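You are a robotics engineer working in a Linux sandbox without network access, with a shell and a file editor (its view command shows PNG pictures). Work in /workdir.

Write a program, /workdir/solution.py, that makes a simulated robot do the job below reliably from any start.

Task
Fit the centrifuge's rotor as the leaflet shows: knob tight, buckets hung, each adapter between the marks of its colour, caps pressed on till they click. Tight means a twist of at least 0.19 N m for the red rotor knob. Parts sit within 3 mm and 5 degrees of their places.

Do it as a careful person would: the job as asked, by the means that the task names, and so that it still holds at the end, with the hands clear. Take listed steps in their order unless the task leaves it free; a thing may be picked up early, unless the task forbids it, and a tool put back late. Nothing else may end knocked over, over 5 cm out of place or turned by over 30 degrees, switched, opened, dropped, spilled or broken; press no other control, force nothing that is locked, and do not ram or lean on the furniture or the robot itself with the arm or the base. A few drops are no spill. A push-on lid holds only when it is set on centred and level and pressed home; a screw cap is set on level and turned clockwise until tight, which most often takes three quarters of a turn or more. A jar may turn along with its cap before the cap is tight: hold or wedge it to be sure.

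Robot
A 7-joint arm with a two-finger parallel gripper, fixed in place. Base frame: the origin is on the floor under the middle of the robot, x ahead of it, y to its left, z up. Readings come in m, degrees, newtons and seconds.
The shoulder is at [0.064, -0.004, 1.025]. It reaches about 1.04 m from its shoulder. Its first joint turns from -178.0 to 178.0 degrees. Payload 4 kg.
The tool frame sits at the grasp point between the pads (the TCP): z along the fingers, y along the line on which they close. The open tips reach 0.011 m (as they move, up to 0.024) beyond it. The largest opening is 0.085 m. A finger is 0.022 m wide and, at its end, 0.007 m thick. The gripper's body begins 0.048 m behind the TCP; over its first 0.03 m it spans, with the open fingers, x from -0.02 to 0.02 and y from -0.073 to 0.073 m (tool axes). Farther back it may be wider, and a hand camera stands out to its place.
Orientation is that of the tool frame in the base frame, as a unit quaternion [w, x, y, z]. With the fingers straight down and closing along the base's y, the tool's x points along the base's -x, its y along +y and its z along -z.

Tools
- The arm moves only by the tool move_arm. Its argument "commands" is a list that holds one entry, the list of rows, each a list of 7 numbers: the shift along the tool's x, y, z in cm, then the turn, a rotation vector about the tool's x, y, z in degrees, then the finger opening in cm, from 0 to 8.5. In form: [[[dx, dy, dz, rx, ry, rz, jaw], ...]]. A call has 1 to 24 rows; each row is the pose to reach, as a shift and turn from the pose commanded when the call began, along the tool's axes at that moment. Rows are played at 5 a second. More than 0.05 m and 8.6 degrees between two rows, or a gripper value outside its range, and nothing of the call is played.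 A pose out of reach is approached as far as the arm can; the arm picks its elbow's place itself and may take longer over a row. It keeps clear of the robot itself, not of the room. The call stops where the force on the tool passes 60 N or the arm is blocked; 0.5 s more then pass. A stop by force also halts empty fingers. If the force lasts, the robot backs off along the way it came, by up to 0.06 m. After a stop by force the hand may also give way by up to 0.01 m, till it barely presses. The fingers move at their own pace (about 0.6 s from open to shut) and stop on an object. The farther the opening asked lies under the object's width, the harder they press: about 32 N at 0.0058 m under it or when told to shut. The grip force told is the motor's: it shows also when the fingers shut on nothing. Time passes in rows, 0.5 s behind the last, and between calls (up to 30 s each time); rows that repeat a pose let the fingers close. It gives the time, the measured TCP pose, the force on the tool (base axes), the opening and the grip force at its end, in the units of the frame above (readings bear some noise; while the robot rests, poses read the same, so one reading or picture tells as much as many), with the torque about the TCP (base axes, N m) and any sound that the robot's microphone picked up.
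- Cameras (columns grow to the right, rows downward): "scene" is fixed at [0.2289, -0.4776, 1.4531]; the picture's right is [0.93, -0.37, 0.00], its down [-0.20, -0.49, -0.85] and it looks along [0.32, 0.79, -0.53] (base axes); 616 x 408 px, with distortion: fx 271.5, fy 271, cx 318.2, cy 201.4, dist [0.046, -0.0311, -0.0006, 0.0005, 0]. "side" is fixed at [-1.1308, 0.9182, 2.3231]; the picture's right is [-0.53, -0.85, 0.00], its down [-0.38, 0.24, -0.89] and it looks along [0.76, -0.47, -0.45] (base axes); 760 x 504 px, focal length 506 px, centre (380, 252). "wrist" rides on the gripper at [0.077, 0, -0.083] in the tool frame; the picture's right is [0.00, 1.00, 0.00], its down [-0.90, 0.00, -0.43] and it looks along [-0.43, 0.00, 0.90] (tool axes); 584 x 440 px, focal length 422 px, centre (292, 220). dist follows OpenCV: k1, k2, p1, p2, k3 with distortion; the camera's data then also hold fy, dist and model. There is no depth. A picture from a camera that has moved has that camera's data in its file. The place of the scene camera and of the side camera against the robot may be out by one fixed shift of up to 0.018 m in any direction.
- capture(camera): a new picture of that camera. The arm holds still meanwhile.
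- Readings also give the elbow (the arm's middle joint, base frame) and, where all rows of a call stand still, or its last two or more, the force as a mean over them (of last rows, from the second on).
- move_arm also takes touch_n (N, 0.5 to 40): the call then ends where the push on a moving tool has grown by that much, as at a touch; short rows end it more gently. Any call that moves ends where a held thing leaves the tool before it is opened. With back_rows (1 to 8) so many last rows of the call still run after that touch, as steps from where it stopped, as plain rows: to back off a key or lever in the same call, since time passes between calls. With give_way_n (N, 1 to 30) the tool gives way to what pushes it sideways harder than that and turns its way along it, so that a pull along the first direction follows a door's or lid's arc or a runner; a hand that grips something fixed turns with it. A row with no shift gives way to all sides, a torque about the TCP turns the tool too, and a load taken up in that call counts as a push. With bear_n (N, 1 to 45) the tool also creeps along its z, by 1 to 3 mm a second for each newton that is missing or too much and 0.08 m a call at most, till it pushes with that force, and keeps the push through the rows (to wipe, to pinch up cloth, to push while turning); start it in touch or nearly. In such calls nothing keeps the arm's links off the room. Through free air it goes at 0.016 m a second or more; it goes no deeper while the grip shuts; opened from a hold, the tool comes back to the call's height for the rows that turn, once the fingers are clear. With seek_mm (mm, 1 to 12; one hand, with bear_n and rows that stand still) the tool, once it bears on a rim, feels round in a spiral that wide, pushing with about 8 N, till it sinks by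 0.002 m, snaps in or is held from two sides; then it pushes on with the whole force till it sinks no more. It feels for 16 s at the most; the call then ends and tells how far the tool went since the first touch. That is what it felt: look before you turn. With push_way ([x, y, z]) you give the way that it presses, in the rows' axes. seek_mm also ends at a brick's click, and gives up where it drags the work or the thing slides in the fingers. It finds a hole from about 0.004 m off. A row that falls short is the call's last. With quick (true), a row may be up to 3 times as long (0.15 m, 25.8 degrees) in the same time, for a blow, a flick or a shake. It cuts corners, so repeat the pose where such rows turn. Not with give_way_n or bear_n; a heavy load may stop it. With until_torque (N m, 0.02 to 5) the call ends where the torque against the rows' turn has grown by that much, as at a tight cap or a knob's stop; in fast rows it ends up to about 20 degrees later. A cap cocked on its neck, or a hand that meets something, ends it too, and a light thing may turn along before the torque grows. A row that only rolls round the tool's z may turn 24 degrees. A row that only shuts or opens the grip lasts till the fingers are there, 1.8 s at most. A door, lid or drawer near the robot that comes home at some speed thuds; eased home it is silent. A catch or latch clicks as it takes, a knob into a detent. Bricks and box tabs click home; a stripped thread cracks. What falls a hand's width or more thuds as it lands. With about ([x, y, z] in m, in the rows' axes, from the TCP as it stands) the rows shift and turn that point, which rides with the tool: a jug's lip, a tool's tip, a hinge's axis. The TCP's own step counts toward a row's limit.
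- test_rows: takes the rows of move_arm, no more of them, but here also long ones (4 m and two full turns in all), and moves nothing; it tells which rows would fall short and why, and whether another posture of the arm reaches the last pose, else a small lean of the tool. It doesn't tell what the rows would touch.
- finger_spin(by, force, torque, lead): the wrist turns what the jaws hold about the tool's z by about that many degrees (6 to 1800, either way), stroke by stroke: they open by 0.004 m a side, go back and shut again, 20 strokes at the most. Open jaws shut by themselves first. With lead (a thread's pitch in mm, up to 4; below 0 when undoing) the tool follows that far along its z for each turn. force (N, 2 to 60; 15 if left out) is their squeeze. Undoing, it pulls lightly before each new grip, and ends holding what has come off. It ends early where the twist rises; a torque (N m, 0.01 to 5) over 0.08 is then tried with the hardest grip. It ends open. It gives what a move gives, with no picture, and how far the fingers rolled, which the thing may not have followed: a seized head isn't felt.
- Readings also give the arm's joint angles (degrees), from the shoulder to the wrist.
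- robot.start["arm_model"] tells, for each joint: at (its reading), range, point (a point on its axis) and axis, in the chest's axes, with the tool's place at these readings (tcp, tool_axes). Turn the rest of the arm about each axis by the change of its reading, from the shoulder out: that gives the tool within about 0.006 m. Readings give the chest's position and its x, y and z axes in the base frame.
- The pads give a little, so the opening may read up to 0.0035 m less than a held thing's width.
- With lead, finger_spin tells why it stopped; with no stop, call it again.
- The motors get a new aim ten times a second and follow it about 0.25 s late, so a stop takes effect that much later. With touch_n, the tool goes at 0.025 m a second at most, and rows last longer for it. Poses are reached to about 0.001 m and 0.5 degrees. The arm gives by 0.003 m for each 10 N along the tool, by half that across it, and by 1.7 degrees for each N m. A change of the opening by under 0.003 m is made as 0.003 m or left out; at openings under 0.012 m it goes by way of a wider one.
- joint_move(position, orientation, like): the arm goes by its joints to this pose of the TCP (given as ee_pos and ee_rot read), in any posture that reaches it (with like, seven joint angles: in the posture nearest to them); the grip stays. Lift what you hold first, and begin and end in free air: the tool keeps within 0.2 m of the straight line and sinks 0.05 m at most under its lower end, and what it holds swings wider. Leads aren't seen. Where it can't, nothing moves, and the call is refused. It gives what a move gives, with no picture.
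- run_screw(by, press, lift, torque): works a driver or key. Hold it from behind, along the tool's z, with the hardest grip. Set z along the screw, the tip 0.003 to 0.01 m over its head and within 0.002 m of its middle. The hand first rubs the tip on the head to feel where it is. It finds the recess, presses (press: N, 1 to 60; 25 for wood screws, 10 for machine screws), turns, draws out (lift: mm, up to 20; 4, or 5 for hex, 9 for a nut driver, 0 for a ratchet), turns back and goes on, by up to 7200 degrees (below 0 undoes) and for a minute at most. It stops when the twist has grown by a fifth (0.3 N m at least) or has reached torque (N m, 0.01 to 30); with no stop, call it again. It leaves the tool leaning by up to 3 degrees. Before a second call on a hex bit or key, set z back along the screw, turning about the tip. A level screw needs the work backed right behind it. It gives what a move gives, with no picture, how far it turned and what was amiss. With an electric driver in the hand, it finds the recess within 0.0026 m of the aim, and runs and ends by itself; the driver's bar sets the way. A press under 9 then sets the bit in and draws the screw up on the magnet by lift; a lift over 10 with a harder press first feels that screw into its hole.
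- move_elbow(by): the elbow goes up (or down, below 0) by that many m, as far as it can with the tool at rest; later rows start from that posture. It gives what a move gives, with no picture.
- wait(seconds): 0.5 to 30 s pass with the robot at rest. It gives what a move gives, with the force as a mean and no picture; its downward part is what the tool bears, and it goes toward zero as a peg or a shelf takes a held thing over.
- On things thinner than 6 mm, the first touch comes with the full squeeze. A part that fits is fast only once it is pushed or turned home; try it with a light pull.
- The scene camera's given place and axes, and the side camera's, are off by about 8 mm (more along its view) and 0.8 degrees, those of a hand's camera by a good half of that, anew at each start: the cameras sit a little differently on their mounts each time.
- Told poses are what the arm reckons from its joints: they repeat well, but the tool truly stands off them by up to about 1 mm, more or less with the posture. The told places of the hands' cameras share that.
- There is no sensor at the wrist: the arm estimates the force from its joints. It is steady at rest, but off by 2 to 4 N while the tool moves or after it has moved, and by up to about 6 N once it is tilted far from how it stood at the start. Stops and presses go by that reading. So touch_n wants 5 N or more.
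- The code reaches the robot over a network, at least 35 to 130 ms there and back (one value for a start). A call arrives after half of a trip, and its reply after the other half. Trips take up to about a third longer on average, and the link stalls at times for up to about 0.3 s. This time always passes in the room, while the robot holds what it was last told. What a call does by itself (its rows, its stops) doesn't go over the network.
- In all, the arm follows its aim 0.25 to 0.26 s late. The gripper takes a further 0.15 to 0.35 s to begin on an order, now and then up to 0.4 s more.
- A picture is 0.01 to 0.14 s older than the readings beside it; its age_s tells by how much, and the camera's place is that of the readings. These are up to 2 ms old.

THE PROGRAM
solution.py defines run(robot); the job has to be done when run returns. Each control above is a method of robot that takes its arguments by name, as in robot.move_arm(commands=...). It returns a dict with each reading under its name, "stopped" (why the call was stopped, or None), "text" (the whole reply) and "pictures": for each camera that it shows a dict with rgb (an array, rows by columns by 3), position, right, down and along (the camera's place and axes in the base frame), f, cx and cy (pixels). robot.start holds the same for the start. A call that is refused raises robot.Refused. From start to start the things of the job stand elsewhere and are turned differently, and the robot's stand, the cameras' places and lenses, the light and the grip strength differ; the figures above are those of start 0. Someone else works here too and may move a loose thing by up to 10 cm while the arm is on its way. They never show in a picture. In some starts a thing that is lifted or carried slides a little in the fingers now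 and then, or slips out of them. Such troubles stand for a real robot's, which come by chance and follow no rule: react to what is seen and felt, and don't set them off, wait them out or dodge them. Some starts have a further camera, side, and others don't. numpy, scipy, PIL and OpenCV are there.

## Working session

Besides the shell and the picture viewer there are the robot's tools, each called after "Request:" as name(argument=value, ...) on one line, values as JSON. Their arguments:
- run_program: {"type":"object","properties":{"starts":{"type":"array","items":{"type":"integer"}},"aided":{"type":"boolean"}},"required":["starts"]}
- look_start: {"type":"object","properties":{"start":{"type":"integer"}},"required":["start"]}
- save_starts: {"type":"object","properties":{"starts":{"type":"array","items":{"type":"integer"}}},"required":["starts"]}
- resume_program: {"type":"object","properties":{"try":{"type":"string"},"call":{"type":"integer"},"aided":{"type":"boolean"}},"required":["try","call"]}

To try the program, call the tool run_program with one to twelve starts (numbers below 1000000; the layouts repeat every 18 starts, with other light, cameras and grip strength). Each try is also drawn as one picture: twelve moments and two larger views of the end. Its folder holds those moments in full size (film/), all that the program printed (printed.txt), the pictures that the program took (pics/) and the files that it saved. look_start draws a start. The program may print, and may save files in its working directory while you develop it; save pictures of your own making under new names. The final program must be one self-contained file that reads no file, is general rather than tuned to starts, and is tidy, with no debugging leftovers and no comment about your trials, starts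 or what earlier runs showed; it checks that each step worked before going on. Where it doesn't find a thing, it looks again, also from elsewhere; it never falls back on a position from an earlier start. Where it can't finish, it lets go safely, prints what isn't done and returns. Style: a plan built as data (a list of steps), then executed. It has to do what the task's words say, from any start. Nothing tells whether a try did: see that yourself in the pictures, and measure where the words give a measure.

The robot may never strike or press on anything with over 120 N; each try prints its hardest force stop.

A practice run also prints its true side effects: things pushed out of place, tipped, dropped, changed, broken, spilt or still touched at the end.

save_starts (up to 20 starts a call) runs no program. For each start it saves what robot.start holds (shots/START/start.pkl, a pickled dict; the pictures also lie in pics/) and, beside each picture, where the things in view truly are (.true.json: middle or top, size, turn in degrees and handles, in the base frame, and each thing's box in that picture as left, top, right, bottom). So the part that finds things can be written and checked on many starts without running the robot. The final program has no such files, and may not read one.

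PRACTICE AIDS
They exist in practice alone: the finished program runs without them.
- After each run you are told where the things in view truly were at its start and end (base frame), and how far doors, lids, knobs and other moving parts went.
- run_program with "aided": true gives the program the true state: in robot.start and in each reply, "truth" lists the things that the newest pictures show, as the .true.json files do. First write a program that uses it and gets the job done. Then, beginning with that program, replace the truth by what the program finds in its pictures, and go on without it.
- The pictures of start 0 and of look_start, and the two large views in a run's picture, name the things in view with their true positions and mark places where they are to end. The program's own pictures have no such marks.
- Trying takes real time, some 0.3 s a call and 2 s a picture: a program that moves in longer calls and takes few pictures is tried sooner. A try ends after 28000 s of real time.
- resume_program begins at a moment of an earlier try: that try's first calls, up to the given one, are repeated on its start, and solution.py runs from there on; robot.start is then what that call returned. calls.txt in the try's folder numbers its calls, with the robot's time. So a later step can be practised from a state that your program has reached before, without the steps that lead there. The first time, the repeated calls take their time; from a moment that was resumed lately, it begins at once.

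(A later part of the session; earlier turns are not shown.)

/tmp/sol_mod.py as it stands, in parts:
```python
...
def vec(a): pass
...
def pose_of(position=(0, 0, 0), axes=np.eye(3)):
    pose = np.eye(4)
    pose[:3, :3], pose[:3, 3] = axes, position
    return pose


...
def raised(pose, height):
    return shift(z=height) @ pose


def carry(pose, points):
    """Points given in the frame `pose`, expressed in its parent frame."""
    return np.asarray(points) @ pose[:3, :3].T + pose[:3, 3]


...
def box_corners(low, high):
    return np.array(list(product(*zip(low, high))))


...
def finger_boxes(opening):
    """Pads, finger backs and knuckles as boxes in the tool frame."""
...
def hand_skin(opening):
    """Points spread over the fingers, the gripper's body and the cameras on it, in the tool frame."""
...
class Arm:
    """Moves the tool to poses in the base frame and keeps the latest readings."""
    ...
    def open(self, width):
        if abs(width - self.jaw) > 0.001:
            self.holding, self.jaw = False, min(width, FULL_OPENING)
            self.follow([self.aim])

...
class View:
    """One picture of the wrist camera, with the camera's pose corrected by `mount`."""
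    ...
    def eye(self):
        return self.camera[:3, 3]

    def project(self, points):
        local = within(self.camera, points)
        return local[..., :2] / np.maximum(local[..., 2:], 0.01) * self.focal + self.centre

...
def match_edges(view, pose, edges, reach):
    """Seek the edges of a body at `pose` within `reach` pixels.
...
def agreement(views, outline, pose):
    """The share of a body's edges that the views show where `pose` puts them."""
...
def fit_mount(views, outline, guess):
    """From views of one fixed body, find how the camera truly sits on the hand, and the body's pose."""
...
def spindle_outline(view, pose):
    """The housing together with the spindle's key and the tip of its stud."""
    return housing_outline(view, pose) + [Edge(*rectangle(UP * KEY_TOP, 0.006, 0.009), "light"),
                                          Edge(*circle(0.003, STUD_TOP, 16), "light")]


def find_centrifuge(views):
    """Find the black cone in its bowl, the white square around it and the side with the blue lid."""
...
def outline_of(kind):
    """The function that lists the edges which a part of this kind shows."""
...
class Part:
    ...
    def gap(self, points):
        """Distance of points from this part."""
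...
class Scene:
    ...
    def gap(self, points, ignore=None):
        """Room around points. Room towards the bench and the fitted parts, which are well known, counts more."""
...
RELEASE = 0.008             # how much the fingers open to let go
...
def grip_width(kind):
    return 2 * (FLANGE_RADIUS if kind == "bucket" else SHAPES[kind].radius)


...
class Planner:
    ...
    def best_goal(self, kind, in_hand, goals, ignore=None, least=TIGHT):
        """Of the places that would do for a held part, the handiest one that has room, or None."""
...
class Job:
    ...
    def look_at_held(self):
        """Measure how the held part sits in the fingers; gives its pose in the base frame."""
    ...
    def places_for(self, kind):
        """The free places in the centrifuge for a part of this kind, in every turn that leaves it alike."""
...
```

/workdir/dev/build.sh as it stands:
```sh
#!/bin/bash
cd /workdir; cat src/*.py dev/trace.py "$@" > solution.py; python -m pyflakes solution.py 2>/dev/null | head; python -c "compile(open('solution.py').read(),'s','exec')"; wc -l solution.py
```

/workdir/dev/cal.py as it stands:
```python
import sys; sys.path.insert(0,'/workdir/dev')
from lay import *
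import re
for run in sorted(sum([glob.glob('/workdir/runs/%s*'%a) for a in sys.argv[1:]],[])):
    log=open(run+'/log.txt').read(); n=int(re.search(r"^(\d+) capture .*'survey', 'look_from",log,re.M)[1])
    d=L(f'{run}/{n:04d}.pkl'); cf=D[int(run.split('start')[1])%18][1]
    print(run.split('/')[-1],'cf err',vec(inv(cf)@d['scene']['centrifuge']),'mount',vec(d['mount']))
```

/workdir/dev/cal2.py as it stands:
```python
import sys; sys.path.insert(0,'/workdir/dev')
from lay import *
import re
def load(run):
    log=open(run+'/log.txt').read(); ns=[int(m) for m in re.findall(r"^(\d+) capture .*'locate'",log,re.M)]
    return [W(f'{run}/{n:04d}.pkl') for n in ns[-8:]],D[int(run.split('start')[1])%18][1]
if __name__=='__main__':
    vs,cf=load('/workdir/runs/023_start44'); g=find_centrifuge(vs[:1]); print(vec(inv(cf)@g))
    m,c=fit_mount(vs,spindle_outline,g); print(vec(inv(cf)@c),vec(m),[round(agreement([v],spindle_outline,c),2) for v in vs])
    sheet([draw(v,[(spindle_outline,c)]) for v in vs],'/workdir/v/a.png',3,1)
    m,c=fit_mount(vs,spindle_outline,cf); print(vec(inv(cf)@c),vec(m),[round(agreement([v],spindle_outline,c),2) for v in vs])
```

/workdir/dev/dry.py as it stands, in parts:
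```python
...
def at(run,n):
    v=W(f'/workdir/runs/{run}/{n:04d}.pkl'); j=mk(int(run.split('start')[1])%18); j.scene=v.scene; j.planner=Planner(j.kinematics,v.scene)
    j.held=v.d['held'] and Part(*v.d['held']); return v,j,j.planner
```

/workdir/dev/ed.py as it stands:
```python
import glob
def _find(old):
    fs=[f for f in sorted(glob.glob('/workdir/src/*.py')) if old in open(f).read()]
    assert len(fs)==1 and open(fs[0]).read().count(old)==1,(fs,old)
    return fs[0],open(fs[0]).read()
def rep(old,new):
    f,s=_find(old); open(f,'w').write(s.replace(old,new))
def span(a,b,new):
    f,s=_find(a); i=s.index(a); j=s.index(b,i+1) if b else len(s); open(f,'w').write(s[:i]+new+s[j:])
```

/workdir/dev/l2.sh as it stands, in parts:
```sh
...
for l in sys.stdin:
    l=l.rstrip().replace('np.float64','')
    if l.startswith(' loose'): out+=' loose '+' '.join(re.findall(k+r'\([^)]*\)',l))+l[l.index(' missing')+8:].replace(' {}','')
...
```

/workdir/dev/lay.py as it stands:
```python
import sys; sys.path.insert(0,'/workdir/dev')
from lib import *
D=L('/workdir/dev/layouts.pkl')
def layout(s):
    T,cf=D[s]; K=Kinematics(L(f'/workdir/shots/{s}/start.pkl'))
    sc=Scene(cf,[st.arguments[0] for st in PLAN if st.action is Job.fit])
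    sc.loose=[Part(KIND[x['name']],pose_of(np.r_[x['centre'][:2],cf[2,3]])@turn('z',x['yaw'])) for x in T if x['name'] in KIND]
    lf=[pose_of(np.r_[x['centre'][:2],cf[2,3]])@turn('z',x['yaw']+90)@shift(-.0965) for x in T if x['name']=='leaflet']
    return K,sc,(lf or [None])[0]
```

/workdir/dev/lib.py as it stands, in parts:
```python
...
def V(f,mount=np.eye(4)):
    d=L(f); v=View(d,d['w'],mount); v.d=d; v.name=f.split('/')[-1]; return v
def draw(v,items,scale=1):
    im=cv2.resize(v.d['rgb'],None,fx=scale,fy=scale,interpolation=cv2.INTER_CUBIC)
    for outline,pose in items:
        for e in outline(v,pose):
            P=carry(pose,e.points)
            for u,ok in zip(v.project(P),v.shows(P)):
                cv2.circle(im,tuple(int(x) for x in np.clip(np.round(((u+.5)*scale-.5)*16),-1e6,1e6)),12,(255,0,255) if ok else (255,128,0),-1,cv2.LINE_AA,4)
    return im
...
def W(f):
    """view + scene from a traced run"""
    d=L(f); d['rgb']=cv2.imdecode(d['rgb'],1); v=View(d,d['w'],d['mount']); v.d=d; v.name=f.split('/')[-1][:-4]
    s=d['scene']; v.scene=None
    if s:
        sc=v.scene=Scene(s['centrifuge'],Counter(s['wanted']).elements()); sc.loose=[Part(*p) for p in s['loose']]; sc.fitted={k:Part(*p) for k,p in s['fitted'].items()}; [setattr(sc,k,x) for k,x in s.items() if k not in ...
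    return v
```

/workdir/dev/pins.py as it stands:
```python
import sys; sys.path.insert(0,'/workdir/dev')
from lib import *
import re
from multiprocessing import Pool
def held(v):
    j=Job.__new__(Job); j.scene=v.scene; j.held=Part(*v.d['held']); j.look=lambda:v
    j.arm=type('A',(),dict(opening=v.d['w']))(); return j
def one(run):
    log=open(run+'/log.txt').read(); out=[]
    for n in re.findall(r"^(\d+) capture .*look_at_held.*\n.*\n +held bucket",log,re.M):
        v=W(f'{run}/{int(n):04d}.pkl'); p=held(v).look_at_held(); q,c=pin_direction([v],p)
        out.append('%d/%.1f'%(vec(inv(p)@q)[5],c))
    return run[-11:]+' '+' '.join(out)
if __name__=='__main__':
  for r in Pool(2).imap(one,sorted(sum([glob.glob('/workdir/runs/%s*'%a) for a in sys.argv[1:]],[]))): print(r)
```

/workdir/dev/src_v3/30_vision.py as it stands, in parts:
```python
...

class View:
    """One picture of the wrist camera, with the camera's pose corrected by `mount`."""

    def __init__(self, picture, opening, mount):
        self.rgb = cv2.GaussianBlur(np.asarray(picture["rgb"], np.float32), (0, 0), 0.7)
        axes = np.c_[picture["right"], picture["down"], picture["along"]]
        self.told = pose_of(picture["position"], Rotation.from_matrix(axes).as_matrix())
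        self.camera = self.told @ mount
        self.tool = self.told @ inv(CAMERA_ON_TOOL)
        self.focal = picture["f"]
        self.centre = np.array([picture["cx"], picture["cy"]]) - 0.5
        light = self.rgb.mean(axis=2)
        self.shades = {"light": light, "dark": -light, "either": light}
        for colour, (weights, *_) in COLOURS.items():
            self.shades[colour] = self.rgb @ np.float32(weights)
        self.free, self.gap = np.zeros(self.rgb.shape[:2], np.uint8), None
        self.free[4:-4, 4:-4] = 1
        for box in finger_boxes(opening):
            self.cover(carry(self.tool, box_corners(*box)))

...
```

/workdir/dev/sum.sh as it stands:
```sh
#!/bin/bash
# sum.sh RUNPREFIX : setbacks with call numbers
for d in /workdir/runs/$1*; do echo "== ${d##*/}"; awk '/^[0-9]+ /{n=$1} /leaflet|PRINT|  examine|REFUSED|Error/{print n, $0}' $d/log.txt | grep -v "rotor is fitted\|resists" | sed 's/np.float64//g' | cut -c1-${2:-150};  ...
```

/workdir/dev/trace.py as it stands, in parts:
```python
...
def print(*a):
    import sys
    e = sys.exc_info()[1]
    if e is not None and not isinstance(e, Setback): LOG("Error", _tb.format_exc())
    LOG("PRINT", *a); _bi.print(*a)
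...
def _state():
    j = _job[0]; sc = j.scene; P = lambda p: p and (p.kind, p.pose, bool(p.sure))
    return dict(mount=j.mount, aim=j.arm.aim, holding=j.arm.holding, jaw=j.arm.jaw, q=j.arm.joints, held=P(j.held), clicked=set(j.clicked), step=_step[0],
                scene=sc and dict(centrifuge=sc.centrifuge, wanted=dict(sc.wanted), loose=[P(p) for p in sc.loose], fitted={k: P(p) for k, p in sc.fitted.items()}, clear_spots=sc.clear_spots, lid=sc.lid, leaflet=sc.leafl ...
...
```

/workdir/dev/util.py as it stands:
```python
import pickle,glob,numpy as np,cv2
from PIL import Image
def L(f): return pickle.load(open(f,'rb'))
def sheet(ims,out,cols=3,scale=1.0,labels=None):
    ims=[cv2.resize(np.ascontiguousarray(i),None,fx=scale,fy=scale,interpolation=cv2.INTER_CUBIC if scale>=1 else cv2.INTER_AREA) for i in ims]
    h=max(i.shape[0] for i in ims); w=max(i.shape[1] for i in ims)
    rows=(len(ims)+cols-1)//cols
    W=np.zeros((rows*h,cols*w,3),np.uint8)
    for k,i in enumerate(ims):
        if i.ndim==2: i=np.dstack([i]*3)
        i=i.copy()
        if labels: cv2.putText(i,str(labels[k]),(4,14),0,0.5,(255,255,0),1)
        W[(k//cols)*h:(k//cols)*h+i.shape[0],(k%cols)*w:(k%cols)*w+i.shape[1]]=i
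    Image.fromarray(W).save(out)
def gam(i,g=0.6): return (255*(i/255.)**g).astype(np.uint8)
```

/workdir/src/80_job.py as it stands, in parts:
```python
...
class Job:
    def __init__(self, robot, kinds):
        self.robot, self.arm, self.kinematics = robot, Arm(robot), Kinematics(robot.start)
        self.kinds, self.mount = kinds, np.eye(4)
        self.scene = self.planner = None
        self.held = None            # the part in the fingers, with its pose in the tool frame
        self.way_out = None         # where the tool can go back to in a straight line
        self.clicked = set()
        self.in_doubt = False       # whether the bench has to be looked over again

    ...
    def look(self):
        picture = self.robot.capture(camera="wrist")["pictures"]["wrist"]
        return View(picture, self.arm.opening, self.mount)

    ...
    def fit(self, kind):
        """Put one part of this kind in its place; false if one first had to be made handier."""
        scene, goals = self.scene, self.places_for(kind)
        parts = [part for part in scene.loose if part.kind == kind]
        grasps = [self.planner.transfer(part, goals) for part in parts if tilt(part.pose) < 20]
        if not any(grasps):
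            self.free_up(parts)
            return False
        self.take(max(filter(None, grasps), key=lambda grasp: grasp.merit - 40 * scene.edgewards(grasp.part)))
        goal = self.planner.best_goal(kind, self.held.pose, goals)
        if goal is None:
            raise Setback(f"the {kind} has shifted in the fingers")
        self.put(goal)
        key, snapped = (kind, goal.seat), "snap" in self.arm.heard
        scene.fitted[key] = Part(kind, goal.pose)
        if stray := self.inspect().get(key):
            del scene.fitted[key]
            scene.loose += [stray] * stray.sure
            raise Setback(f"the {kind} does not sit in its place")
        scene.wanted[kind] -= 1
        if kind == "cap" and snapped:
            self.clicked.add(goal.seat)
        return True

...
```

```bash
cd /workdir; cat > /tmp/t.py <<'E'
import sys; sys.path.insert(0,'/workdir/dev')
from dry import *
from pins import held
import re
v,j,P=at('024_start63',126); print(j.held.middle*1000); h=held(v); h.look_at_held(); print(h.held.middle*1000)
goals=j.places_for('bucket'); hand=hand_skin(grip_width('bucket')+RELEASE)
for g in goals[:1]:
    tool=raised(g.pose,g.slack)@inv(h.held.pose); gaps=P.scene.gap(carry(tool,hand)); i=gaps.argsort()[:5]; print(gaps[i]*1000,hand[i]*1000)
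E
OMP_NUM_THREADS=1 python /tmp/t.py; for d in runs/024*; do echo $d $(grep "held bucket" $d/log.txt | sed 's/.*in hand \[//; s/\].*//' | awk '{printf "%s ", $3}' | cut -c1-120); done;  grep -n "PRINT\|held bucket" runs/024_start63/log.txt | tail -32 | cut -c1-140
```

```text
[ 0.     -0.     43.5703]
[ 0.9475 -0.0303 41.3804]
[1.1673 1.2835 3.0954 4.823  9.0314] [[ 20.      59.     -21.0552]
 [  6.6667  59.     -21.0552]
 [ -6.6667  59.     -21.0552]
 [-20.      59.     -21.0552]
 [ 20.      44.     -21.0552]]
runs/024_start53 44.4 43.8 43.8 44.6 44.6 44.4 44.3 43.5 43.8 44.1 44.2 44.2 -2.3 -2.7 6.8 7.1 32.7 48.3 39.7 32.2 29.6 29.2 33.5 34.5 34
runs/024_start54 44.3 44.3 44.3 43.6 46. 45.8 46.8 47.4 43.5 43.5 43.6 43.2 44.7 44. 44.1 44.9
runs/024_start55 44.1 44.2 44.2 43.9 44. 44.2 44.5 44.9 44. 44.1 43.9 43.8 44.2 44.1 44.2 45.2
runs/024_start56 44.6 44.7 44.1 43.8 44.7 44.1 44.2 45. 44.9 44.1 44.3 44.1 44.6 43.9 44. 44.5
runs/024_start57 44.4 45.1 45.1 45.7 45. 45.2 45.7 45.2 44.1 44.7 45.4 45. 44.5 44.2 44.3 45.4
runs/024_start58 44.4 43.8 43.9 44.4 44.5 43.9 44.5 44.4 44. 44.1 44.1 44.4 44.2 43.7 43.8 44.4
runs/024_start59 43.9 43.4 43.4 44. 43.8 43.9 43.9 43.3 43.8 43.4 43.4 43.9 43.7 43.4 43.4 43.9
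runs/024_start60 43.8 44.1 44.1 44.1 44.7 44.6 44.6 44.7 44. 44.1 44.2 44.1 44. 43.6 43.5 44.4
runs/024_start61 43.7 43.7 43.8 43.8 43.8 44.1 44. 43.7 43.9 44. 43.8 44.2 43.1 43.2 43. 43.8
runs/024_start62 44.2 44.2 44.2 44.4 44. 44.1 43.7 44. 43.8 43.7 46.1 46.2 46. 46.2 43.6 43.4 43.7 44.3
runs/024_start63 41.4 41. 41. 41.4 41.3 41.3 41.3 41.6 41.2 41. 40.9 41.2 41.3 41.4 41.4 42. 41.2 41.3 41.3 41.3 41.4 41.4 41.4 41.6 41.5
runs/024_start64 45.1 43.8 43.9 43.7 44.4 43.8 43.9 44.7 44.3 44.3 44.4 44.6 44.4 43.9 44.2 43.9
554:   held bucket in cf [ -14.6 -304.5  171.4   -0.1   -0.5  -98.3] in hand [ 0.8  0.2 41.9] [-0.3 -0.5]
558:   held bucket in cf [ -1.2  62.1 169.9  -0.1   0.5 -89.5] in hand [ 1.2  0.1 41.5] [ 0.2 -0.4]
562:   held bucket in cf [ -1.9  61.9 109.8  -0.   -0.1 -89.5] in hand [ 1.2  0.  41.5] [ 0.2 -0.3]
567:   held bucket in cf [ -3.2  62.   48.5  -0.7   0.4 -89.5] in hand [ 0.1  0.3 42.1] [ 0.7 -0.8]
598:   held bucket in cf [  -8.  -181.   172.     0.1    0.1  -65.5] in hand [ 1.  -0.  41.1] [-0.1 -0. ]
603:   held bucket in cf [  63.2    0.7  168.8   -0.3    0.1 -178.9] in hand [ 0.9 -0.2 41.2] [-0.1  0.1]
607:   held bucket in cf [  62.6    0.6  111.3    1.6   -0.2 -179. ] in hand [ 2.1 -0.1 39.9] [ 1.2 -0.1]
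611:   held bucket in cf [  63.2   -0.9   48.6   -1.9   -0.6 -179. ] in hand [ 0.2 -0.4 41.8] [-0.2  0.5]
642:   held bucket in cf [   0.  -289.2  171.6    0.2   -0.4  -90. ] in hand [ 1.  -0.1 41.7] [-0.4 -0. ]
643:PRINT hang bucket 3: the bucket has shifted in the fingers
648:   held bucket in cf [  -7.6 -236.   169.8    0.3    0.7  -78.5] in hand [ 1.3 -0.1 41.3] [0.1 0.1]
652:   held bucket in cf [  -8.1 -236.5    6.6   -0.1    0.1  -78.5] in hand [ 1.3 -0.  41.4] [ 0.  -0.2]
657:   held bucket in cf [  -9.  -236.4   -0.6   -0.3    0.9  -78.5] in hand [ 0.3  0.  41.7] [ 0.9 -0.2]
683:   held bucket in cf [  -8.1 -236.7  171.5   -0.1   -0.1  -78.8] in hand [ 0.6  0.1 41.6] [ 0.1 -0.3]
684:PRINT hang bucket 3: the bucket has shifted in the fingers
688:   held bucket in cf [  -8.  -237.   169.3   -0.2   -0.3  -78.8] in hand [ 0.6  0.1 41.7] [-0.  -0.3]
692:   held bucket in cf [  -7.6 -237.4    7.    -0.1   -0.5  -78.8] in hand [ 0.7  0.1 41.7] [-0.3 -0.3]
696:   held bucket in cf [  -8.  -236.8   -0.3   -0.2    0.1  -78.8] in hand [ 0.4  0.1 41.8] [-0.1 -0.4]
722:   held bucket in cf [  -8.2 -236.1  170.9   -0.1    0.2  -78.7] in hand [ 0.6 -0.1 42. ] [0.1 0.1]
726:   held bucket in cf [  1.5 -61.2 169.5   0.3  -0.8 -88.9] in hand [ 0.7 -0.2 42. ] [-0.6  0.1]
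730:   held bucket in cf [  0.6 -61.1 110.3   0.2   0.3 -88.9] in hand [ 0.8 -0.2 41.9] [-0.2  0.1]
735:   held bucket in cf [  0.8 -61.6  49.5   0.3   0.2 -88.9] in hand [ 0.7 -0.2 41.9] [-0.3  0.2]
766:   held bucket in cf [  -0.8 -180.4  171.9   -0.4   -0.1  -45.9] in hand [ 1.1 -0.1 41.6] [-0.4 -0. ]
767:PRINT hang bucket 4: the bucket has shifted in the fingers
772:   held bucket in cf [  -7.8 -237.1  169.6    0.1    0.1    1.2] in hand [ 1.2 -0.1 41.4] [-0.2 -0. ]
776:   held bucket in cf [  -7.8 -236.7    7.2    0.1    0.1    1.2] in hand [ 1.1 -0.1 41.6] [-0.2  0.1]
781:   held bucket in cf [  -9.1 -236.3   -0.3    0.4    1.3    1.2] in hand [ 0.3  0.2 41.6] [ 0.9 -0.5]
806:   held bucket in cf [  -8.2 -235.9  171.8   -0.2    0.1    1. ] in hand [ 1.1  0.  41. ] [-0.1 -0.2]
810:   held bucket in cf [-62.9  -0.7 169.3  -0.5  -0.2   1. ] in hand [ 0.8  0.  41.4] [-0.5 -0.4]
814:   held bucket in cf [-63.3  -0.4 110.2   0.1   0.3   1. ] in hand [ 1.   0.1 41.2] [-0.1 -0.4]
819:   held bucket in cf [-64.    0.4  49.3   0.8   0.5   1. ] in hand [ 0.  -0.2 41.8] [0.5 0.1]
1282:PRINT The rotor is fitted.
```

```bash
cd /workdir; OMP_NUM_THREADS=1 python dev/cal.py 024; sed -n 182,196p runs/024_start63/log.txt | cut -c1-200; for d in runs/024*; do echo $d $(for k in rotor knob bucket blue yellow cap; do grep -m1 "held $k" $d/log.txt | sed 's/.*in hand \[//; s/\].*//' | awk '{printf "%s ", $3}'; done) $(grep -B3 -m1 "held bucket" $d/log.txt | grep -o "w 0.0[0-9]*"); done
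```

```text
024_start53 cf err [ 0.01 -0.28 -0.51  0.   -0.    0.19] mount [  1.18   0.7  -10.44  -0.34   0.24  -0.24]
024_start54 cf err [-0.2   0.08  0.62  0.    0.   -0.03] mount [ 2.87 -0.38 -1.07 -0.03  0.24 -0.42]
024_start55 cf err [ 0.9  -0.13  0.15  0.   -0.   -0.01] mount [-3.12 -5.79  3.24  0.13  0.25 -0.27]
024_start56 cf err [-0.55  1.13  0.47  0.    0.   -0.36] mount [-0.67 -0.3  -0.3   0.21  0.01  0.18]
024_start57 cf err [ 0.32 -0.28 -0.09  0.    0.    0.08] mount [-0.07 -0.25 -6.27 -0.4   0.14  0.29]
024_start58 cf err [-0.06 -0.33 -0.25  0.    0.   -0.06] mount [ 1.41  1.76 -3.79 -0.24  0.02  0.17]
024_start59 cf err [-1.2  -0.15  0.17 -0.    0.   -0.06] mount [ 1.16  2.61  6.91 -0.25  0.32  0.03]
024_start60 cf err [ 0.05 -0.66  0.33 -0.    0.   -0.23] mount [ 1.49 -2.55  7.62  0.29 -0.    0.14]
024_start61 cf err [-0.94  1.12  0.02  0.    0.    0.09] mount [-7.26 -3.26 -4.34  0.58 -0.31 -0.37]
024_start62 cf err [-0.69  0.91 -0.16  0.    0.    0.06] mount [ 2.28  2.56  3.86  0.48  0.44 -0.15]
024_start63 cf err [ 0.26 -0.15 -1.12 -0.   -0.    0.04] mount [  1.2   -5.15 -14.11  -0.22   0.15   0.14]
024_start64 cf err [ 1.31  0.21 -1.92  0.   -0.   -0.1 ] mount [ 0.72 -3.83 -9.03 -0.57  0.09 -0.17]
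129 move_arm  t 402.5 [0.6304, 0.0282, 0.8275] F [-2.8, 1.0, 1.1] M 0.04 w 0.0495 q [3, 47, 0, 76, 0, 57, 0]  
130 capture ['put', 'g', 'look_at_held']
   share 0.82
   held bucket in cf [ -14.7 -304.4    6.8   -0.     0.1  -98.6] in hand [ 1.3 -0.  41. ] [-0.1 -0. ]
131 move_arm  t 403.4 [0.6304, 0.0282, 0.8278] F [-2.7, 1.0, 1.2] M 0.04 w 0.0495 q [3, 47, 0, 76, 0, 57, 0]  
132 move_arm {'touch_n': 7} t 404.9 [0.6306, 0.0282, 0.8206] F [-1.2, 0.8, 1.4] M 0.07 w 0.0493 q [3, 48, 0, 76, 0, 56, 0]  stopped in row 4: the force on the tool changed by as much a
133 capture ['put', 'g', 'look_at_held']
   share 0.79
   held bucket in cf [ -16.4 -303.9   -0.5   -0.9    1.2  -98.6] in hand [ 0.   0.1 41.4] [ 1.1 -0.5]
134 move_arm  t 406.6 [0.6306, 0.0282, 0.8207] F [-0.8, 0.7, 1.2] M 0.06 w 0.0583 q [3, 48, 0, 76, 0, 56, 0]  
135 move_arm  t 407.5 [0.6298, 0.0281, 0.8658] F [-1.4, 2.6, 2.2] M -0.06 w 0.0583 q [3, 44, 0, 74, 0, 62, 0]  
136 joint_move  t 410.9 [0.6122, 0.0202, 1.1318] F [-4.3, -0.3, 1.9] M -0.08 w 0.0583 q [-9, 19, -2, 73, -18, 71, 50]  
137 move_arm  t 412.0 [0.6122, 0.0202, 1.1317] F [-4.2, -0.2, 2.0] M -0.08 w 0.0851 q [-9, 19, -2, 73, -18, 71, 50]  
138 capture ['regroup', 'look_around', 'look_from']
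   loose cap(-133,-387) cap(-11,-425) buc(-7,-182) buc(-132,-180) buc(-120,-290) cap(173,-176) cap(92,-320) buc(-14,-304) blu(9,427) blu(118,283) yel(95,207) yel(68,414) missing {}
runs/024_start53 25.4 16.2 44.4 53.7 53.4 11.1 w 0.0496
runs/024_start54 25.5 16.3 44.3 53.8 54.1 11.5 w 0.0496
runs/024_start55 25.6 16.5 44.1 54.1 54.3 12. w 0.0497
runs/024_start56 25.2 16. 44.6 53.6 53.8 11.4 w 0.0499
runs/024_start57 25.6 16.2 44.4 54.4 54.7 11.9 w 0.0496
runs/024_start58 25. 18.4 44.4 53.7 53.1 10.9 w 0.0495
runs/024_start59 24.8 14.8 43.9 52.8 54.5 10.6 w 0.05
runs/024_start60 24.9 16. 43.8 53.5 53.3 10.5 w 0.05
runs/024_start61 25. 15.7 43.7 53.5 53.4 11.2 w 0.0502
runs/024_start62 25.1 18.7 44.2 53.4 53.5 10.6 w 0.049
runs/024_start63 22.4 13.6 41.4 50.8 51. 8.6 w 0.0495
runs/024_start64 25.1 16.3 45.1 53.6 53.7 10.5 w 0.0496
```

```bash
cd /workdir; cat > /tmp/t.py <<'E'
import sys; sys.path.insert(0,'/workdir/dev')
from cal2 import *
for s in (63,64,53,58):
    vs,cf=load(f'/workdir/runs/024_start{s}'); g=find_centrifuge(vs[:1]); print(s,vs[0].focal,vec(inv(cf)@g))
    for g in (g,cf):
      m,c=fit_mount(vs,spindle_outline,g); print(vec(inv(cf)@c),vec(m),[round(agreement([v],spindle_outline,c),2) for v in vs])
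    for v in vs:
        print('  ',vec(inv(v.told@m)@v.camera),[ '%.2f'%np.nanmedian(match_edges(v,c,[e],2)[2]) for e in spindle_outline(v,c)])
E
OMP_NUM_THREADS=1 python /tmp/t.py 2>&1 | grep -v Warn | sed 's/np.float64//g'
```

```text
  return np.nanmean(a, axis, out=out, keepdims=keepdims)
63 422.2 [ -2.41   3.16 -15.32  -0.    -0.     0.15]
[ 0.26 -0.15 -1.12 -0.   -0.    0.04] [  1.2   -5.15 -14.11  -0.22   0.15   0.14] [(0.96), (0.56), (0.96), (0.72), (0.98), (0.74), (0.97), (0.56)]
[ 0.26 -0.15 -1.08  0.    0.    0.03] [  1.2   -5.13 -14.15  -0.22   0.15   0.15] [(0.97), (0.56), (0.95), (0.72), (0.98), (0.73), (0.96), (0.56)]
   [ 0.03 -0.03 -0.01  0.01  0.01 -0.  ] ['-0.13', '-0.02', '-0.26', '-0.02']
   [ 0.04 -0.01  0.05  0.    0.01  0.  ] ['-0.04', 'nan', 'nan', 'nan']
   [-0.1   0.08 -0.11 -0.   -0.01 -0.  ] ['-0.23', '-0.05', '0.03', '-0.11']
   [ 0.06 -0.01  0.05  0.    0.   -0.  ] ['0.02', '-1.96', '0.21', '0.00']
   [-0.06 -0.03 -0.02  0.01 -0.    0.  ] ['-0.19', '-0.01', '0.16', '-0.17']
   [ 0.09 -0.12  0.09  0.    0.01 -0.  ] ['0.19', 'nan', '-0.02', '-0.02']
   [-0.16  0.12  0.07 -0.01 -0.01 -0.  ] ['-0.20', '0.07', '0.14', '-0.05']
   [ 0.02  0.   -0.    0.    0.01 -0.  ] ['0.08', '-0.07', 'nan', 'nan']
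64 422.2 [  3.7    2.03 -11.1   -0.    -0.    -0.2 ]
[ 1.31  0.21 -1.92  0.   -0.   -0.1 ] [ 0.72 -3.83 -9.03 -0.57  0.09 -0.17] [(0.96), (0.54), (0.92), (0.7), (0.96), (0.67), (0.99), (0.56)]
[ 1.31  0.21 -1.97  0.   -0.   -0.1 ] [ 0.73 -3.88 -8.97 -0.58  0.09 -0.17] [(0.97), (0.54), (0.91), (0.7), (0.96), (0.64), (0.99), (0.54)]
   [ 0.15  0.1  -0.05 -0.02  0.03  0.  ] ['-0.38', '-0.00', '-0.12', '-0.60']
   [-0.03 -0.02 -0.03 -0.   -0.   -0.  ] ['0.00', 'nan', 'nan', 'nan']
   [-0.2  -0.24 -0.21  0.03 -0.02 -0.  ] ['-0.35', '-0.24', '0.10', '-0.08']
   [-0.02  0.08 -0.1  -0.    0.   -0.  ] ['-0.18', '-0.51', '0.12', '0.03']
   [-0.1   0.18  0.05 -0.02 -0.01 -0.  ] ['-0.39', '0.03', '0.24', '-0.12']
   [ 0.25 -0.18  0.01  0.    0.02 -0.  ] ['-0.02', 'nan', '-0.02', '-0.22']
   [-0.17 -0.08  0.26 -0.   -0.02 -0.  ] ['-0.30', '0.37', '0.14', '-0.11']
   [ 0.07 -0.03 -0.06 -0.    0.02 -0.  ] ['0.09', 'nan', 'nan', 'nan']
53 422.2 [  4.59   2.2  -11.05   0.     0.     0.01]
[ 0.01 -0.28 -0.51  0.   -0.    0.19] [  1.18   0.7  -10.44  -0.34   0.24  -0.24] [(0.95), (0.56), (0.96), (0.75), (0.95), (0.74), (0.98), (0.56)]
[ 0.01 -0.28 -0.47  0.   -0.    0.19] [  1.16   0.71 -10.46  -0.34   0.25  -0.24] [(0.95), (0.56), (0.96), (0.75), (0.95), (0.73), (0.98), (0.57)]
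   [ 0.09 -0.06  0.03  0.    0.01  0.01] ['-0.23', '0.02', '0.05', '-0.20']
   [ 0.   -0.01  0.04 -0.01 -0.01  0.  ] ['0.02', 'nan', 'nan', 'nan']
   [ 0.04 -0.03 -0.02 -0.   -0.    0.  ] ['-0.30', '-0.06', '0.19', '-0.09']
   [-0.07 -0.09  0.06 -0.   -0.01  0.01] ['-0.05', 'nan', '0.27', '0.01']
   [-0.03  0.06  0.09 -0.01 -0.01  0.01] ['-0.37', '0.06', '0.31', '-0.28']
   [ 0.19 -0.07  0.08 -0.    0.01  0.01] ['0.02', 'nan', '0.42', '0.05']
   [-0.1  -0.05  0.02 -0.   -0.02  0.  ] ['-0.35', '0.03', '0.19', '-0.17']
   [-0.01 -0.03  0.05 -0.01 -0.01  0.01] ['-0.16', 'nan', 'nan', 'nan']
58 422.2 [ 3.54  0.25 -3.91  0.    0.    0.15]
[-0.06 -0.33 -0.25  0.    0.   -0.06] [ 1.41  1.76 -3.79 -0.24  0.02  0.17] [(0.85), (0.54), (0.94), (0.75), (0.86), (0.73), (0.97)]
[-0.07 -0.33 -0.28  0.    0.   -0.05] [ 1.42  1.74 -3.76 -0.24  0.02  0.17] [(0.85), (0.54), (0.94), (0.75), (0.86), (0.73), (0.97)]
   [ 0.08 -0.06  0.03  0.02  0.02 -0.  ] ['0.08', '0.03', '-0.09', '-0.05']
   [ 0.02  0.02 -0.    0.01  0.01 -0.  ] ['-0.02', 'nan', 'nan', 'nan']
   [-0.03  0.13 -0.   -0.   -0.   -0.  ] ['-0.23', '0.06', '0.03', '-0.05']
   [ 0.03  0.07  0.02  0.   -0.   -0.01] ['0.10', 'nan', '0.24', '0.02']
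   [-0.03 -0.01 -0.15  0.01 -0.   -0.01] ['-0.27', '-0.02', '-0.13', '-0.19']
   [-0.05 -0.07  0.06  0.01 -0.   -0.01] ['0.08', 'nan', '0.13', '0.01']
   [-0.03  0.15 -0.09 -0.01 -0.   -0.  ] ['-0.23', '0.00', '0.10', '-0.14']
```

```bash
cd /workdir; cat > /tmp/t.py <<'E'
import sys; sys.path.insert(0,'/workdir/dev')
from cal2 import *
from pins import held
ims=[]
for s in (63,64,53,58,60,59):
    run=f'/workdir/runs/024_start{s}'; log=open(run+'/log.txt').read()
    n=int(re.findall(r"^(\d+) capture .*look_at_held.*\n.*\n +held bucket",log,re.M)[0]); v=W(f'{run}/{n:04d}.pkl')
    print(s,vec(inv(v.d['aim'])@v.tool),v.d['f'],v.d['cx'],v.d['cy'],[k for k in v.d if k in('dist','fy','model')])
    p=held(v).look_at_held(); im=draw(v,[(outline_of('bucket'),p)])
    for box in finger_boxes(v.d['w'])[:2]:
        h=cv2.convexHull(np.int32(np.round(v.project(carry(v.tool,box_corners(*box)))))); cv2.polylines(im,[h],True,(0,255,0),1)
    ims.append(im)
sheet(ims,'/workdir/v/a.png',3,1)
E
OMP_NUM_THREADS=1 python /tmp/t.py
```

```text
63 [-1.66 -0.25  2.32  0.05 -0.11 -0.07] 422.2 292.0 220.0 []
64 [-0.51  0.42  0.15  0.24 -0.08 -0.24] 422.2 292.0 220.0 []
53 [-0.25  0.03  0.15  0.16 -0.16 -0.18] 422.2 292.0 220.0 []
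58 [-0.39  0.15 -0.37 -0.16 -0.14  0.1 ] 422.2 292.0 220.0 []
60 [-0.11  0.3  -0.13 -0.02 -0.1  -0.04] 422.2 292.0 220.0 []
59 [-0.85  0.09 -0.04 -0.03 -0.01 -0.11] 422.2 292.0 220.0 []
```

View /workdir/v/a.png

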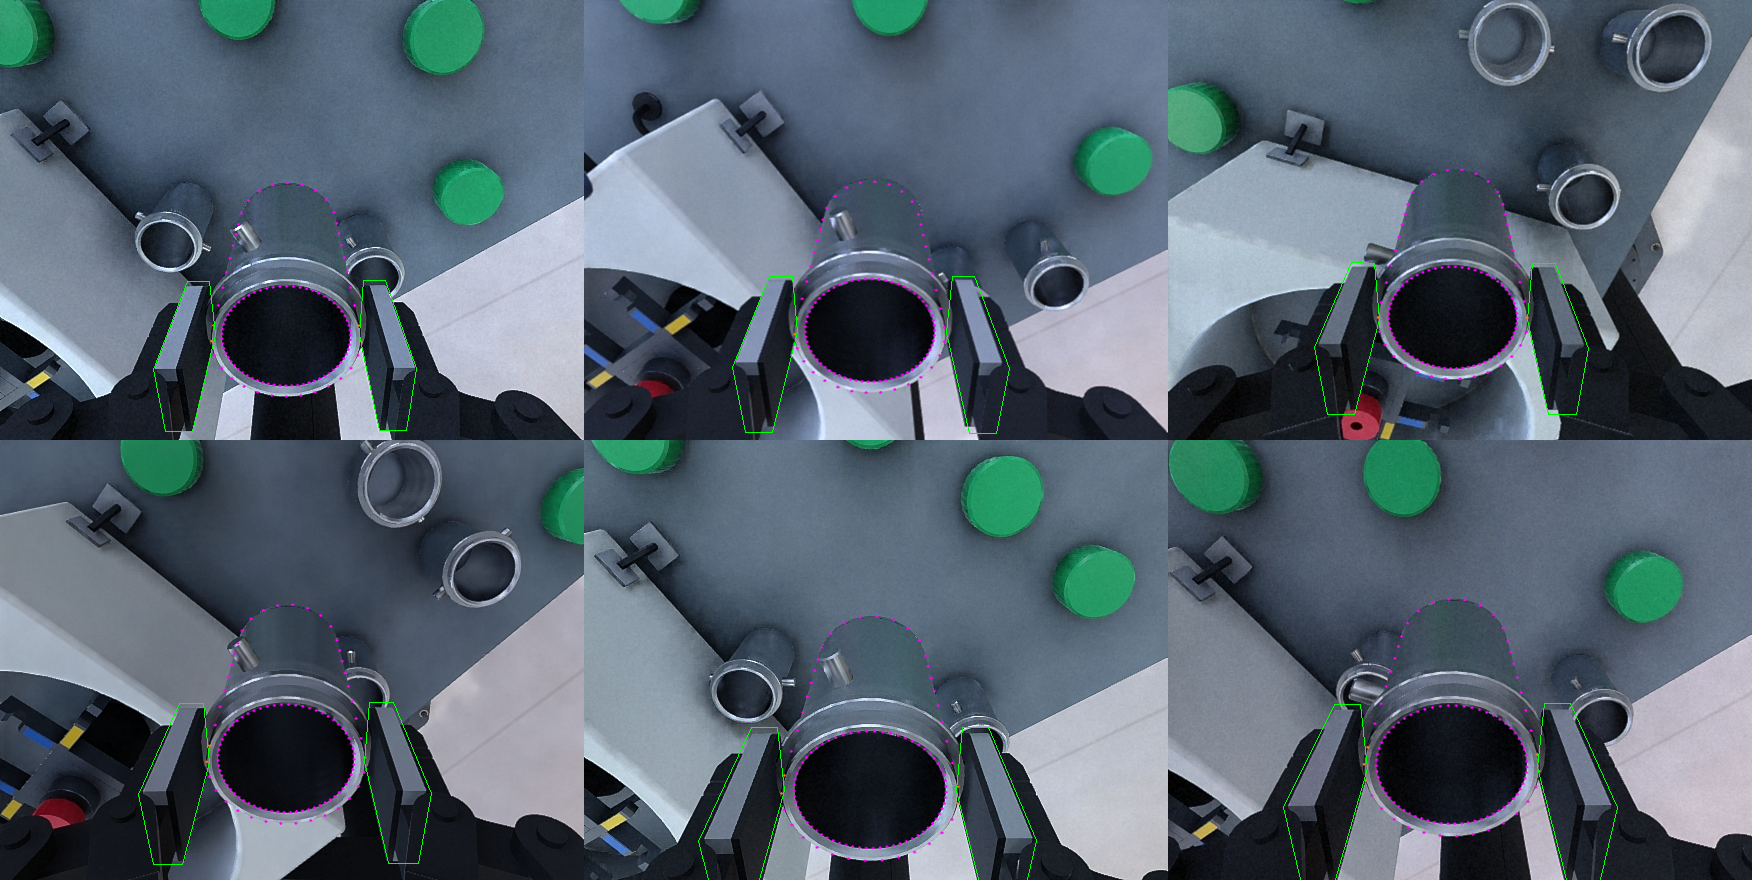

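```bash
cd /workdir; ls shots | tr '\n' ' '; head -c 1500 runs/024_start63/calls.txt; ls runs/024_start63 | grep -v pkl; ls runs/024_start63/pics | head -3
```

```text
0 1 10 11 12 13 14 15 16 17 2 3 4 5 6 7 8 9 1 7.5 s joint_move
2 7.6 s capture
3 11.1 s joint_move
4 11.2 s capture
5 15.9 s joint_move
6 20.6 s joint_move
7 20.7 s capture
8 22.8 s joint_move
9 22.9 s capture
10 28.4 s joint_move
11 28.5 s capture
12 33.6 s joint_move
13 33.6 s capture
14 35.7 s joint_move
15 35.8 s capture
16 40.6 s joint_move
17 45.2 s joint_move
18 45.3 s capture
19 47.7 s joint_move
20 47.8 s capture
21 51.6 s joint_move
22 51.7 s capture
23 56.1 s joint_move
24 56.2 s capture
25 63.0 s joint_move
26 63.1 s capture
27 71.0 s joint_move
28 72.2 s move_arm
29 72.3 s capture
30 75.4 s move_arm
31 75.5 s capture
32 78.8 s move_arm
33 78.9 s capture
34 80.8 s move_arm
35 81.8 s move_arm
36 83.3 s move_arm
37 85.3 s move_arm
38 85.3 s capture
39 88.6 s joint_move
40 88.7 s capture
41 89.9 s move_arm
42 90.0 s capture
43 90.9 s move_arm
44 93.8 s move_arm
45 94.8 s move_arm
46 94.9 s capture
47 96.5 s move_arm
48 97.4 s move_arm
49 99.8 s joint_move
50 101.6 s move_arm
51 101.7 s capture
52 103.9 s joint_move
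53 104.0 s capture
54 107.8 s joint_move
55 109.0 s move_arm
56 109.0 s capture
57 112.0 s move_arm
58 112.1 s capture
59 116.4 s move_arm
60 116.5 s capture
61 118.0 s move_arm
62 118.9 s move_arm
63 120.3 s move_arm
64 122.2 s move_arm
65 122.3 s capture
66 125.0 s joint_move
67 125.1 s capture
68 126.3 s move_arm
69 126.4 s capture
70 127.3 s move_arm
71 128.6 s move_arm
72 129.7 s move_arm
73 129.8 s capture
74 130.8 s move_arm
75 131.8 s move_arm
76 134.5 s joint_move
77 135.6 s move_arm
78 135calls.txt
film
film.png
log.txt
pics
printed.txt
solution.py
000_scene.json
000_scene.png
000_side.json
```

Request:
save_starts(starts=[63,64,53,60])

```text
shots/63: start.pkl, pics/000_scene.true.json, pics/000_wrist.true.json, pics/000_side.true.json
shots/64: start.pkl, pics/000_scene.true.json, pics/000_wrist.true.json, pics/000_side.true.json
shots/53: start.pkl, pics/000_scene.true.json, pics/000_wrist.true.json
shots/60: start.pkl, pics/000_scene.true.json, pics/000_wrist.true.json
```

```bash
cd /workdir; cat > /tmp/t.py <<'E'
import sys; sys.path.insert(0,'/workdir/dev')
from lib import *
import pickle
for s in sorted(int(p.split('/')[-1]) for p in glob.glob('/workdir/shots/*')):
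    st=pickle.load(open(f'/workdir/shots/{s}/start.pkl','rb')); R=type('R',(),dict(start=st))(); a=Arm(R)
    p=st['pictures']['wrist']; v=View(p,0.085,np.eye(4)); print(s,vec(inv(a.pose)@v.tool),p['f'],p['rgb'].shape,[k for k in p if k not in('rgb',)] if s==0 else '', st['ee_pos'],st['ee_rot'],p['position'])
print(st.keys())
for run in sorted(glob.glob('/workdir/runs/0[12][0-9]_*'))[-70:]:
    fs=sorted(glob.glob(run+'/0*.pkl'))[:8]
    try: print(run[-11:],np.mean([vec(inv(v.d['aim'])@v.tool) for v in map(W,fs)],axis=0).round(1)[:3],W(fs[0]).focal,end=' | ')
    except Exception as e: pass
E
OMP_NUM_THREADS=1 python /tmp/t.py; cat runs/024_start63/pics/002*.json | head -40
```

```text
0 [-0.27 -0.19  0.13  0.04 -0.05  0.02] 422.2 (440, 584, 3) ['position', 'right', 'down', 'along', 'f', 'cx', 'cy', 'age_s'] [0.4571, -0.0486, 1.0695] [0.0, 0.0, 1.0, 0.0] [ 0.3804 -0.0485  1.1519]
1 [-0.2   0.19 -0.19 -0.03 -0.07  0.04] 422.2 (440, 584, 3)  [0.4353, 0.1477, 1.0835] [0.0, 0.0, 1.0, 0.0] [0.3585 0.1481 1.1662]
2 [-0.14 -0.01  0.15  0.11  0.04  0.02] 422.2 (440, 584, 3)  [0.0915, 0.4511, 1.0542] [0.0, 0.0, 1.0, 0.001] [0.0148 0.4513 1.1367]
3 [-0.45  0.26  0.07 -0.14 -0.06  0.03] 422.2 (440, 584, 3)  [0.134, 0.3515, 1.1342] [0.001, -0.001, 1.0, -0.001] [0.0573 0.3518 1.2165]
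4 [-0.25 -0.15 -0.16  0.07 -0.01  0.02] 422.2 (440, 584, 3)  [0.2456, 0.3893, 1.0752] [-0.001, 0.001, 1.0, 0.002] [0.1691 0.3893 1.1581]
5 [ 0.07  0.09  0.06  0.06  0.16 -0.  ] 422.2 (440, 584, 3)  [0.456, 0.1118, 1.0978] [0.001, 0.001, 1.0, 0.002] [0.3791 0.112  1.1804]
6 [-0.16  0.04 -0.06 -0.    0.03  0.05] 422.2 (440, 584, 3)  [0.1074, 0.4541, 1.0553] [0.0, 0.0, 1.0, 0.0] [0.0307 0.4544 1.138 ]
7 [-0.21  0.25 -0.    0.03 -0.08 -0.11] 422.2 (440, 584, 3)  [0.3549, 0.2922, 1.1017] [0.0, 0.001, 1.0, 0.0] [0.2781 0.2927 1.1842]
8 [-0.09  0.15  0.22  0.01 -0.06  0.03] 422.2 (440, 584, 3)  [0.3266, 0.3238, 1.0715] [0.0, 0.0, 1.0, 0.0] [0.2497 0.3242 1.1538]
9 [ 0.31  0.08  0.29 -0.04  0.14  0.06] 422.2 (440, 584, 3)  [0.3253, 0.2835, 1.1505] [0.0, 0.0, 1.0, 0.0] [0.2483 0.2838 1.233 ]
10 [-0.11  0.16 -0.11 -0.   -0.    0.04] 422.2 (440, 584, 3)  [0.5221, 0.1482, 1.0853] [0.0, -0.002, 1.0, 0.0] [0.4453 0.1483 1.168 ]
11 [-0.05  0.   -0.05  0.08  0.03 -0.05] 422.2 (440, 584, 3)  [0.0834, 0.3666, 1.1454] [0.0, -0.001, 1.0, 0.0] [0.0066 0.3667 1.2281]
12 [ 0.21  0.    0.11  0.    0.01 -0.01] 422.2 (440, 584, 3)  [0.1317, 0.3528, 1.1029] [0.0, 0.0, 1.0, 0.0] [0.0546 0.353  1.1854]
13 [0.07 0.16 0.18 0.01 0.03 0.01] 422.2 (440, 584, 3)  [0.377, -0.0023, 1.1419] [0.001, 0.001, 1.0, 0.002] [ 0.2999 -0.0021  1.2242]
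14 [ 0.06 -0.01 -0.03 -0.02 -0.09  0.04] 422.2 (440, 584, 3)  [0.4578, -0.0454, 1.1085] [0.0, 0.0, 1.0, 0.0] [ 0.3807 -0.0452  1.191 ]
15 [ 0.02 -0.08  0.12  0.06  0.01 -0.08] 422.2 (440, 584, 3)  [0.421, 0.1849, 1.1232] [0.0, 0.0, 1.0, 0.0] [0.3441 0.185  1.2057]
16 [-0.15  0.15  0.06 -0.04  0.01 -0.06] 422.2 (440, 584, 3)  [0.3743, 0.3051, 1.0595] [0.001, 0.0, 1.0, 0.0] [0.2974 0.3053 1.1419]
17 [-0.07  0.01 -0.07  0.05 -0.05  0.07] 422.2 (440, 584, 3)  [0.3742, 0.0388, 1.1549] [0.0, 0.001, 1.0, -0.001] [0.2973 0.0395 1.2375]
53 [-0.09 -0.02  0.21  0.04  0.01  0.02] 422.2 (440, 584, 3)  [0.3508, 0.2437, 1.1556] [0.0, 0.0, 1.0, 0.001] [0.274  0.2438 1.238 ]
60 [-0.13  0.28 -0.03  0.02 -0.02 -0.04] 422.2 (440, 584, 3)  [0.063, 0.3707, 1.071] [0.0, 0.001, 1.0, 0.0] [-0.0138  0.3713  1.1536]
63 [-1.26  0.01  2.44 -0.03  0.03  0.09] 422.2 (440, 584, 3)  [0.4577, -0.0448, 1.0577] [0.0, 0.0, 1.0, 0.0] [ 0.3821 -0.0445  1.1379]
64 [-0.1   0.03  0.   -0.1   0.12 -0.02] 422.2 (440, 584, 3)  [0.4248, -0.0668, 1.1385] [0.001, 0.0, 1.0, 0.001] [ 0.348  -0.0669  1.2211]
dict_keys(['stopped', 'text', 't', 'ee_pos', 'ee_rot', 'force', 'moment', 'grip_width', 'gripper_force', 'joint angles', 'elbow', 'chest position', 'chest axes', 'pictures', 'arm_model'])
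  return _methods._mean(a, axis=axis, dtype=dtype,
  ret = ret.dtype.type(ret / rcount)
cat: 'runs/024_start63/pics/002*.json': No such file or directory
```

```bash
cd /workdir; cat > /tmp/e.py <<'E'
import sys; sys.path.insert(0,'/workdir/dev')
from ed import *
span('''class View:''','''        self.focal = picture["f"]''','''def told_pose(picture):
    axes = np.c_[picture["right"], picture["down"], picture["along"]]
    return pose_of(picture["position"], Rotation.from_matrix(axes).as_matrix())


class View:
    """One picture of the wrist camera, which is told to sit at `bracket` on the tool and is off that by `mount`."""

    def __init__(self, picture, opening, bracket, mount):
        self.rgb = cv2.GaussianBlur(np.asarray(picture["rgb"], np.float32), (0, 0), 0.7)
        self.told = told_pose(picture)
        self.camera, self.tool = self.told @ mount, self.told @ inv(bracket)
''')
rep('''        self.kinds, self.mount = kinds, np.eye(4)
''','''        self.bracket, self.mount = inv(self.arm.pose) @ told_pose(robot.start["pictures"]["wrist"]), np.eye(4)
        self.kinds = kinds
''')
rep("View(picture, self.arm.opening, self.mount)","View(picture, self.arm.opening, self.bracket, self.mount)")
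rep('''        scene, goals = self.scene, self.places_for(kind)
        parts = [part for part in scene.loose if part.kind == kind]
        grasps = [self.planner.transfer''','''        scene, planner, goals = self.scene, self.planner, self.places_for(kind)
        parts = [part for part in scene.loose if part.kind == kind]
        grasps = [planner.transfer''')
rep('''        goal = self.planner.best_goal(kind, self.held.pose, goals)
''','''        goal = planner.best_goal(kind, self.held.pose, goals) or planner.best_goal(kind, self.held.pose, goals, least=0)
''')
E
python /tmp/e.py
sed -i "s/View(d,d\['w'\],mount)/View(d,d['w'],CAMERA_ON_TOOL,mount)/; s/View(d,d\['w'\],d\['mount'\])/View(d,d['w'],d.get('bracket',CAMERA_ON_TOOL),d['mount'])/" dev/lib.py
sed -i "s/dict(mount=j.mount,/dict(mount=j.mount, bracket=j.bracket,/" dev/trace.py
grep -n "View(" dev/*.py | cut -c1-120; awk 'length>120{print FILENAME": "FNR": "length}' src/*.py; dev/build.sh; dev/sum.sh 024 | grep -v leaflet
```

```text
dev/lib.py:11:    d=L(f); v=View(d,d['w'],CAMERA_ON_TOOL,mount); v.d=d; v.name=f.split('/')[-1]; return v
dev/lib.py:24:    d=L(f); d['rgb']=cv2.imdecode(d['rgb'],1); v=View(d,d['w'],d.get('bracket',CAMERA_ON_TOOL),d['mount'])
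1814 solution.py
== 024_start53
135 PRINT hang bucket 2: the part slipped out of the fingers
145    examine bucket [((0.19), -104), ((0.16), -21), ((0.59), 14), ((0.3), -71)]
145    examined 0.74 88
235 PRINT hang bucket 4: things have moved around the bucket
243    examine bucket [((-0.05), -124), ((0.22), -27), ((0.81), 110), ((0.42), -28)]
243    examined 0.81 88
287 PRINT hang bucket 4: the part slipped out of the fingers
296    examine bucket [((-0.03), -122), ((0.31), -23), ((0.83), 108), ((0.46), -18)]
296    examined 0.83 88
== 024_start54
== 024_start55
== 024_start56
== 024_start57
31 PRINT set the rotor on the spindle: things have moved around the rotor
39    examine rotor [((1.0), 224), ((0.19), -188), ((0.05), -215), ((0.05), -227)]
39    examined 1.0 0
== 024_start58
17 17 REFUSED joint_move it found no way there; nothing moved {'position': [0.14247603811323306, 0.5144751451606234, 1.1284341737058023], 'orientation
337 PRINT set cap 2 on: things have moved around the cap
346    examine cap [((0.99), 75), ((0.77), 36), ((0.24), -65), ((0.24), -64)]
346    examined 0.99 0
== 024_start59
== 024_start60
== 024_start61
351 PRINT set cap 2 on: things have moved around the cap
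363    examine cap [((0.98), 100), ((0.72), 23), ((0.12), -75), ((0.15), -73)]
363    examined 0.98 0
== 024_start62
299 PRINT put yellow adapter 2 between the yellow marks: the part slipped out of the fingers
307    examine yellow adapter [((0.25), -17), ((0.31), -11), ((1.0), 64), ((1.0), 43)]
307    examined 1.0 90
== 024_start63
126 PRINT hang bucket 1: the bucket has shifted in the fingers
150 PRINT hang bucket 1: the bucket has shifted in the fingers
174 PRINT hang bucket 1: the bucket has shifted in the fingers
198 PRINT hang bucket 1: the bucket has shifted in the fingers
222 PRINT hang bucket 1: the bucket has shifted in the fingers
246 PRINT hang bucket 1: the bucket has shifted in the fingers
270 PRINT hang bucket 1: the bucket has shifted in the fingers
294 PRINT hang bucket 1: the bucket has shifted in the fingers
318 PRINT hang bucket 1: the bucket has shifted in the fingers
394 PRINT hang bucket 3: the bucket has shifted in the fingers
419 PRINT hang bucket 3: the bucket has shifted in the fingers
468 PRINT hang bucket 4: the bucket has shifted in the fingers
== 024_start64
103 PRINT hang bucket 1: things have moved around the bucket
111    examine bucket [((0.81), 92), ((0.55), 9), ((0.14), -151), ((0.27), -53)]
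111    examined 0.81 0
```

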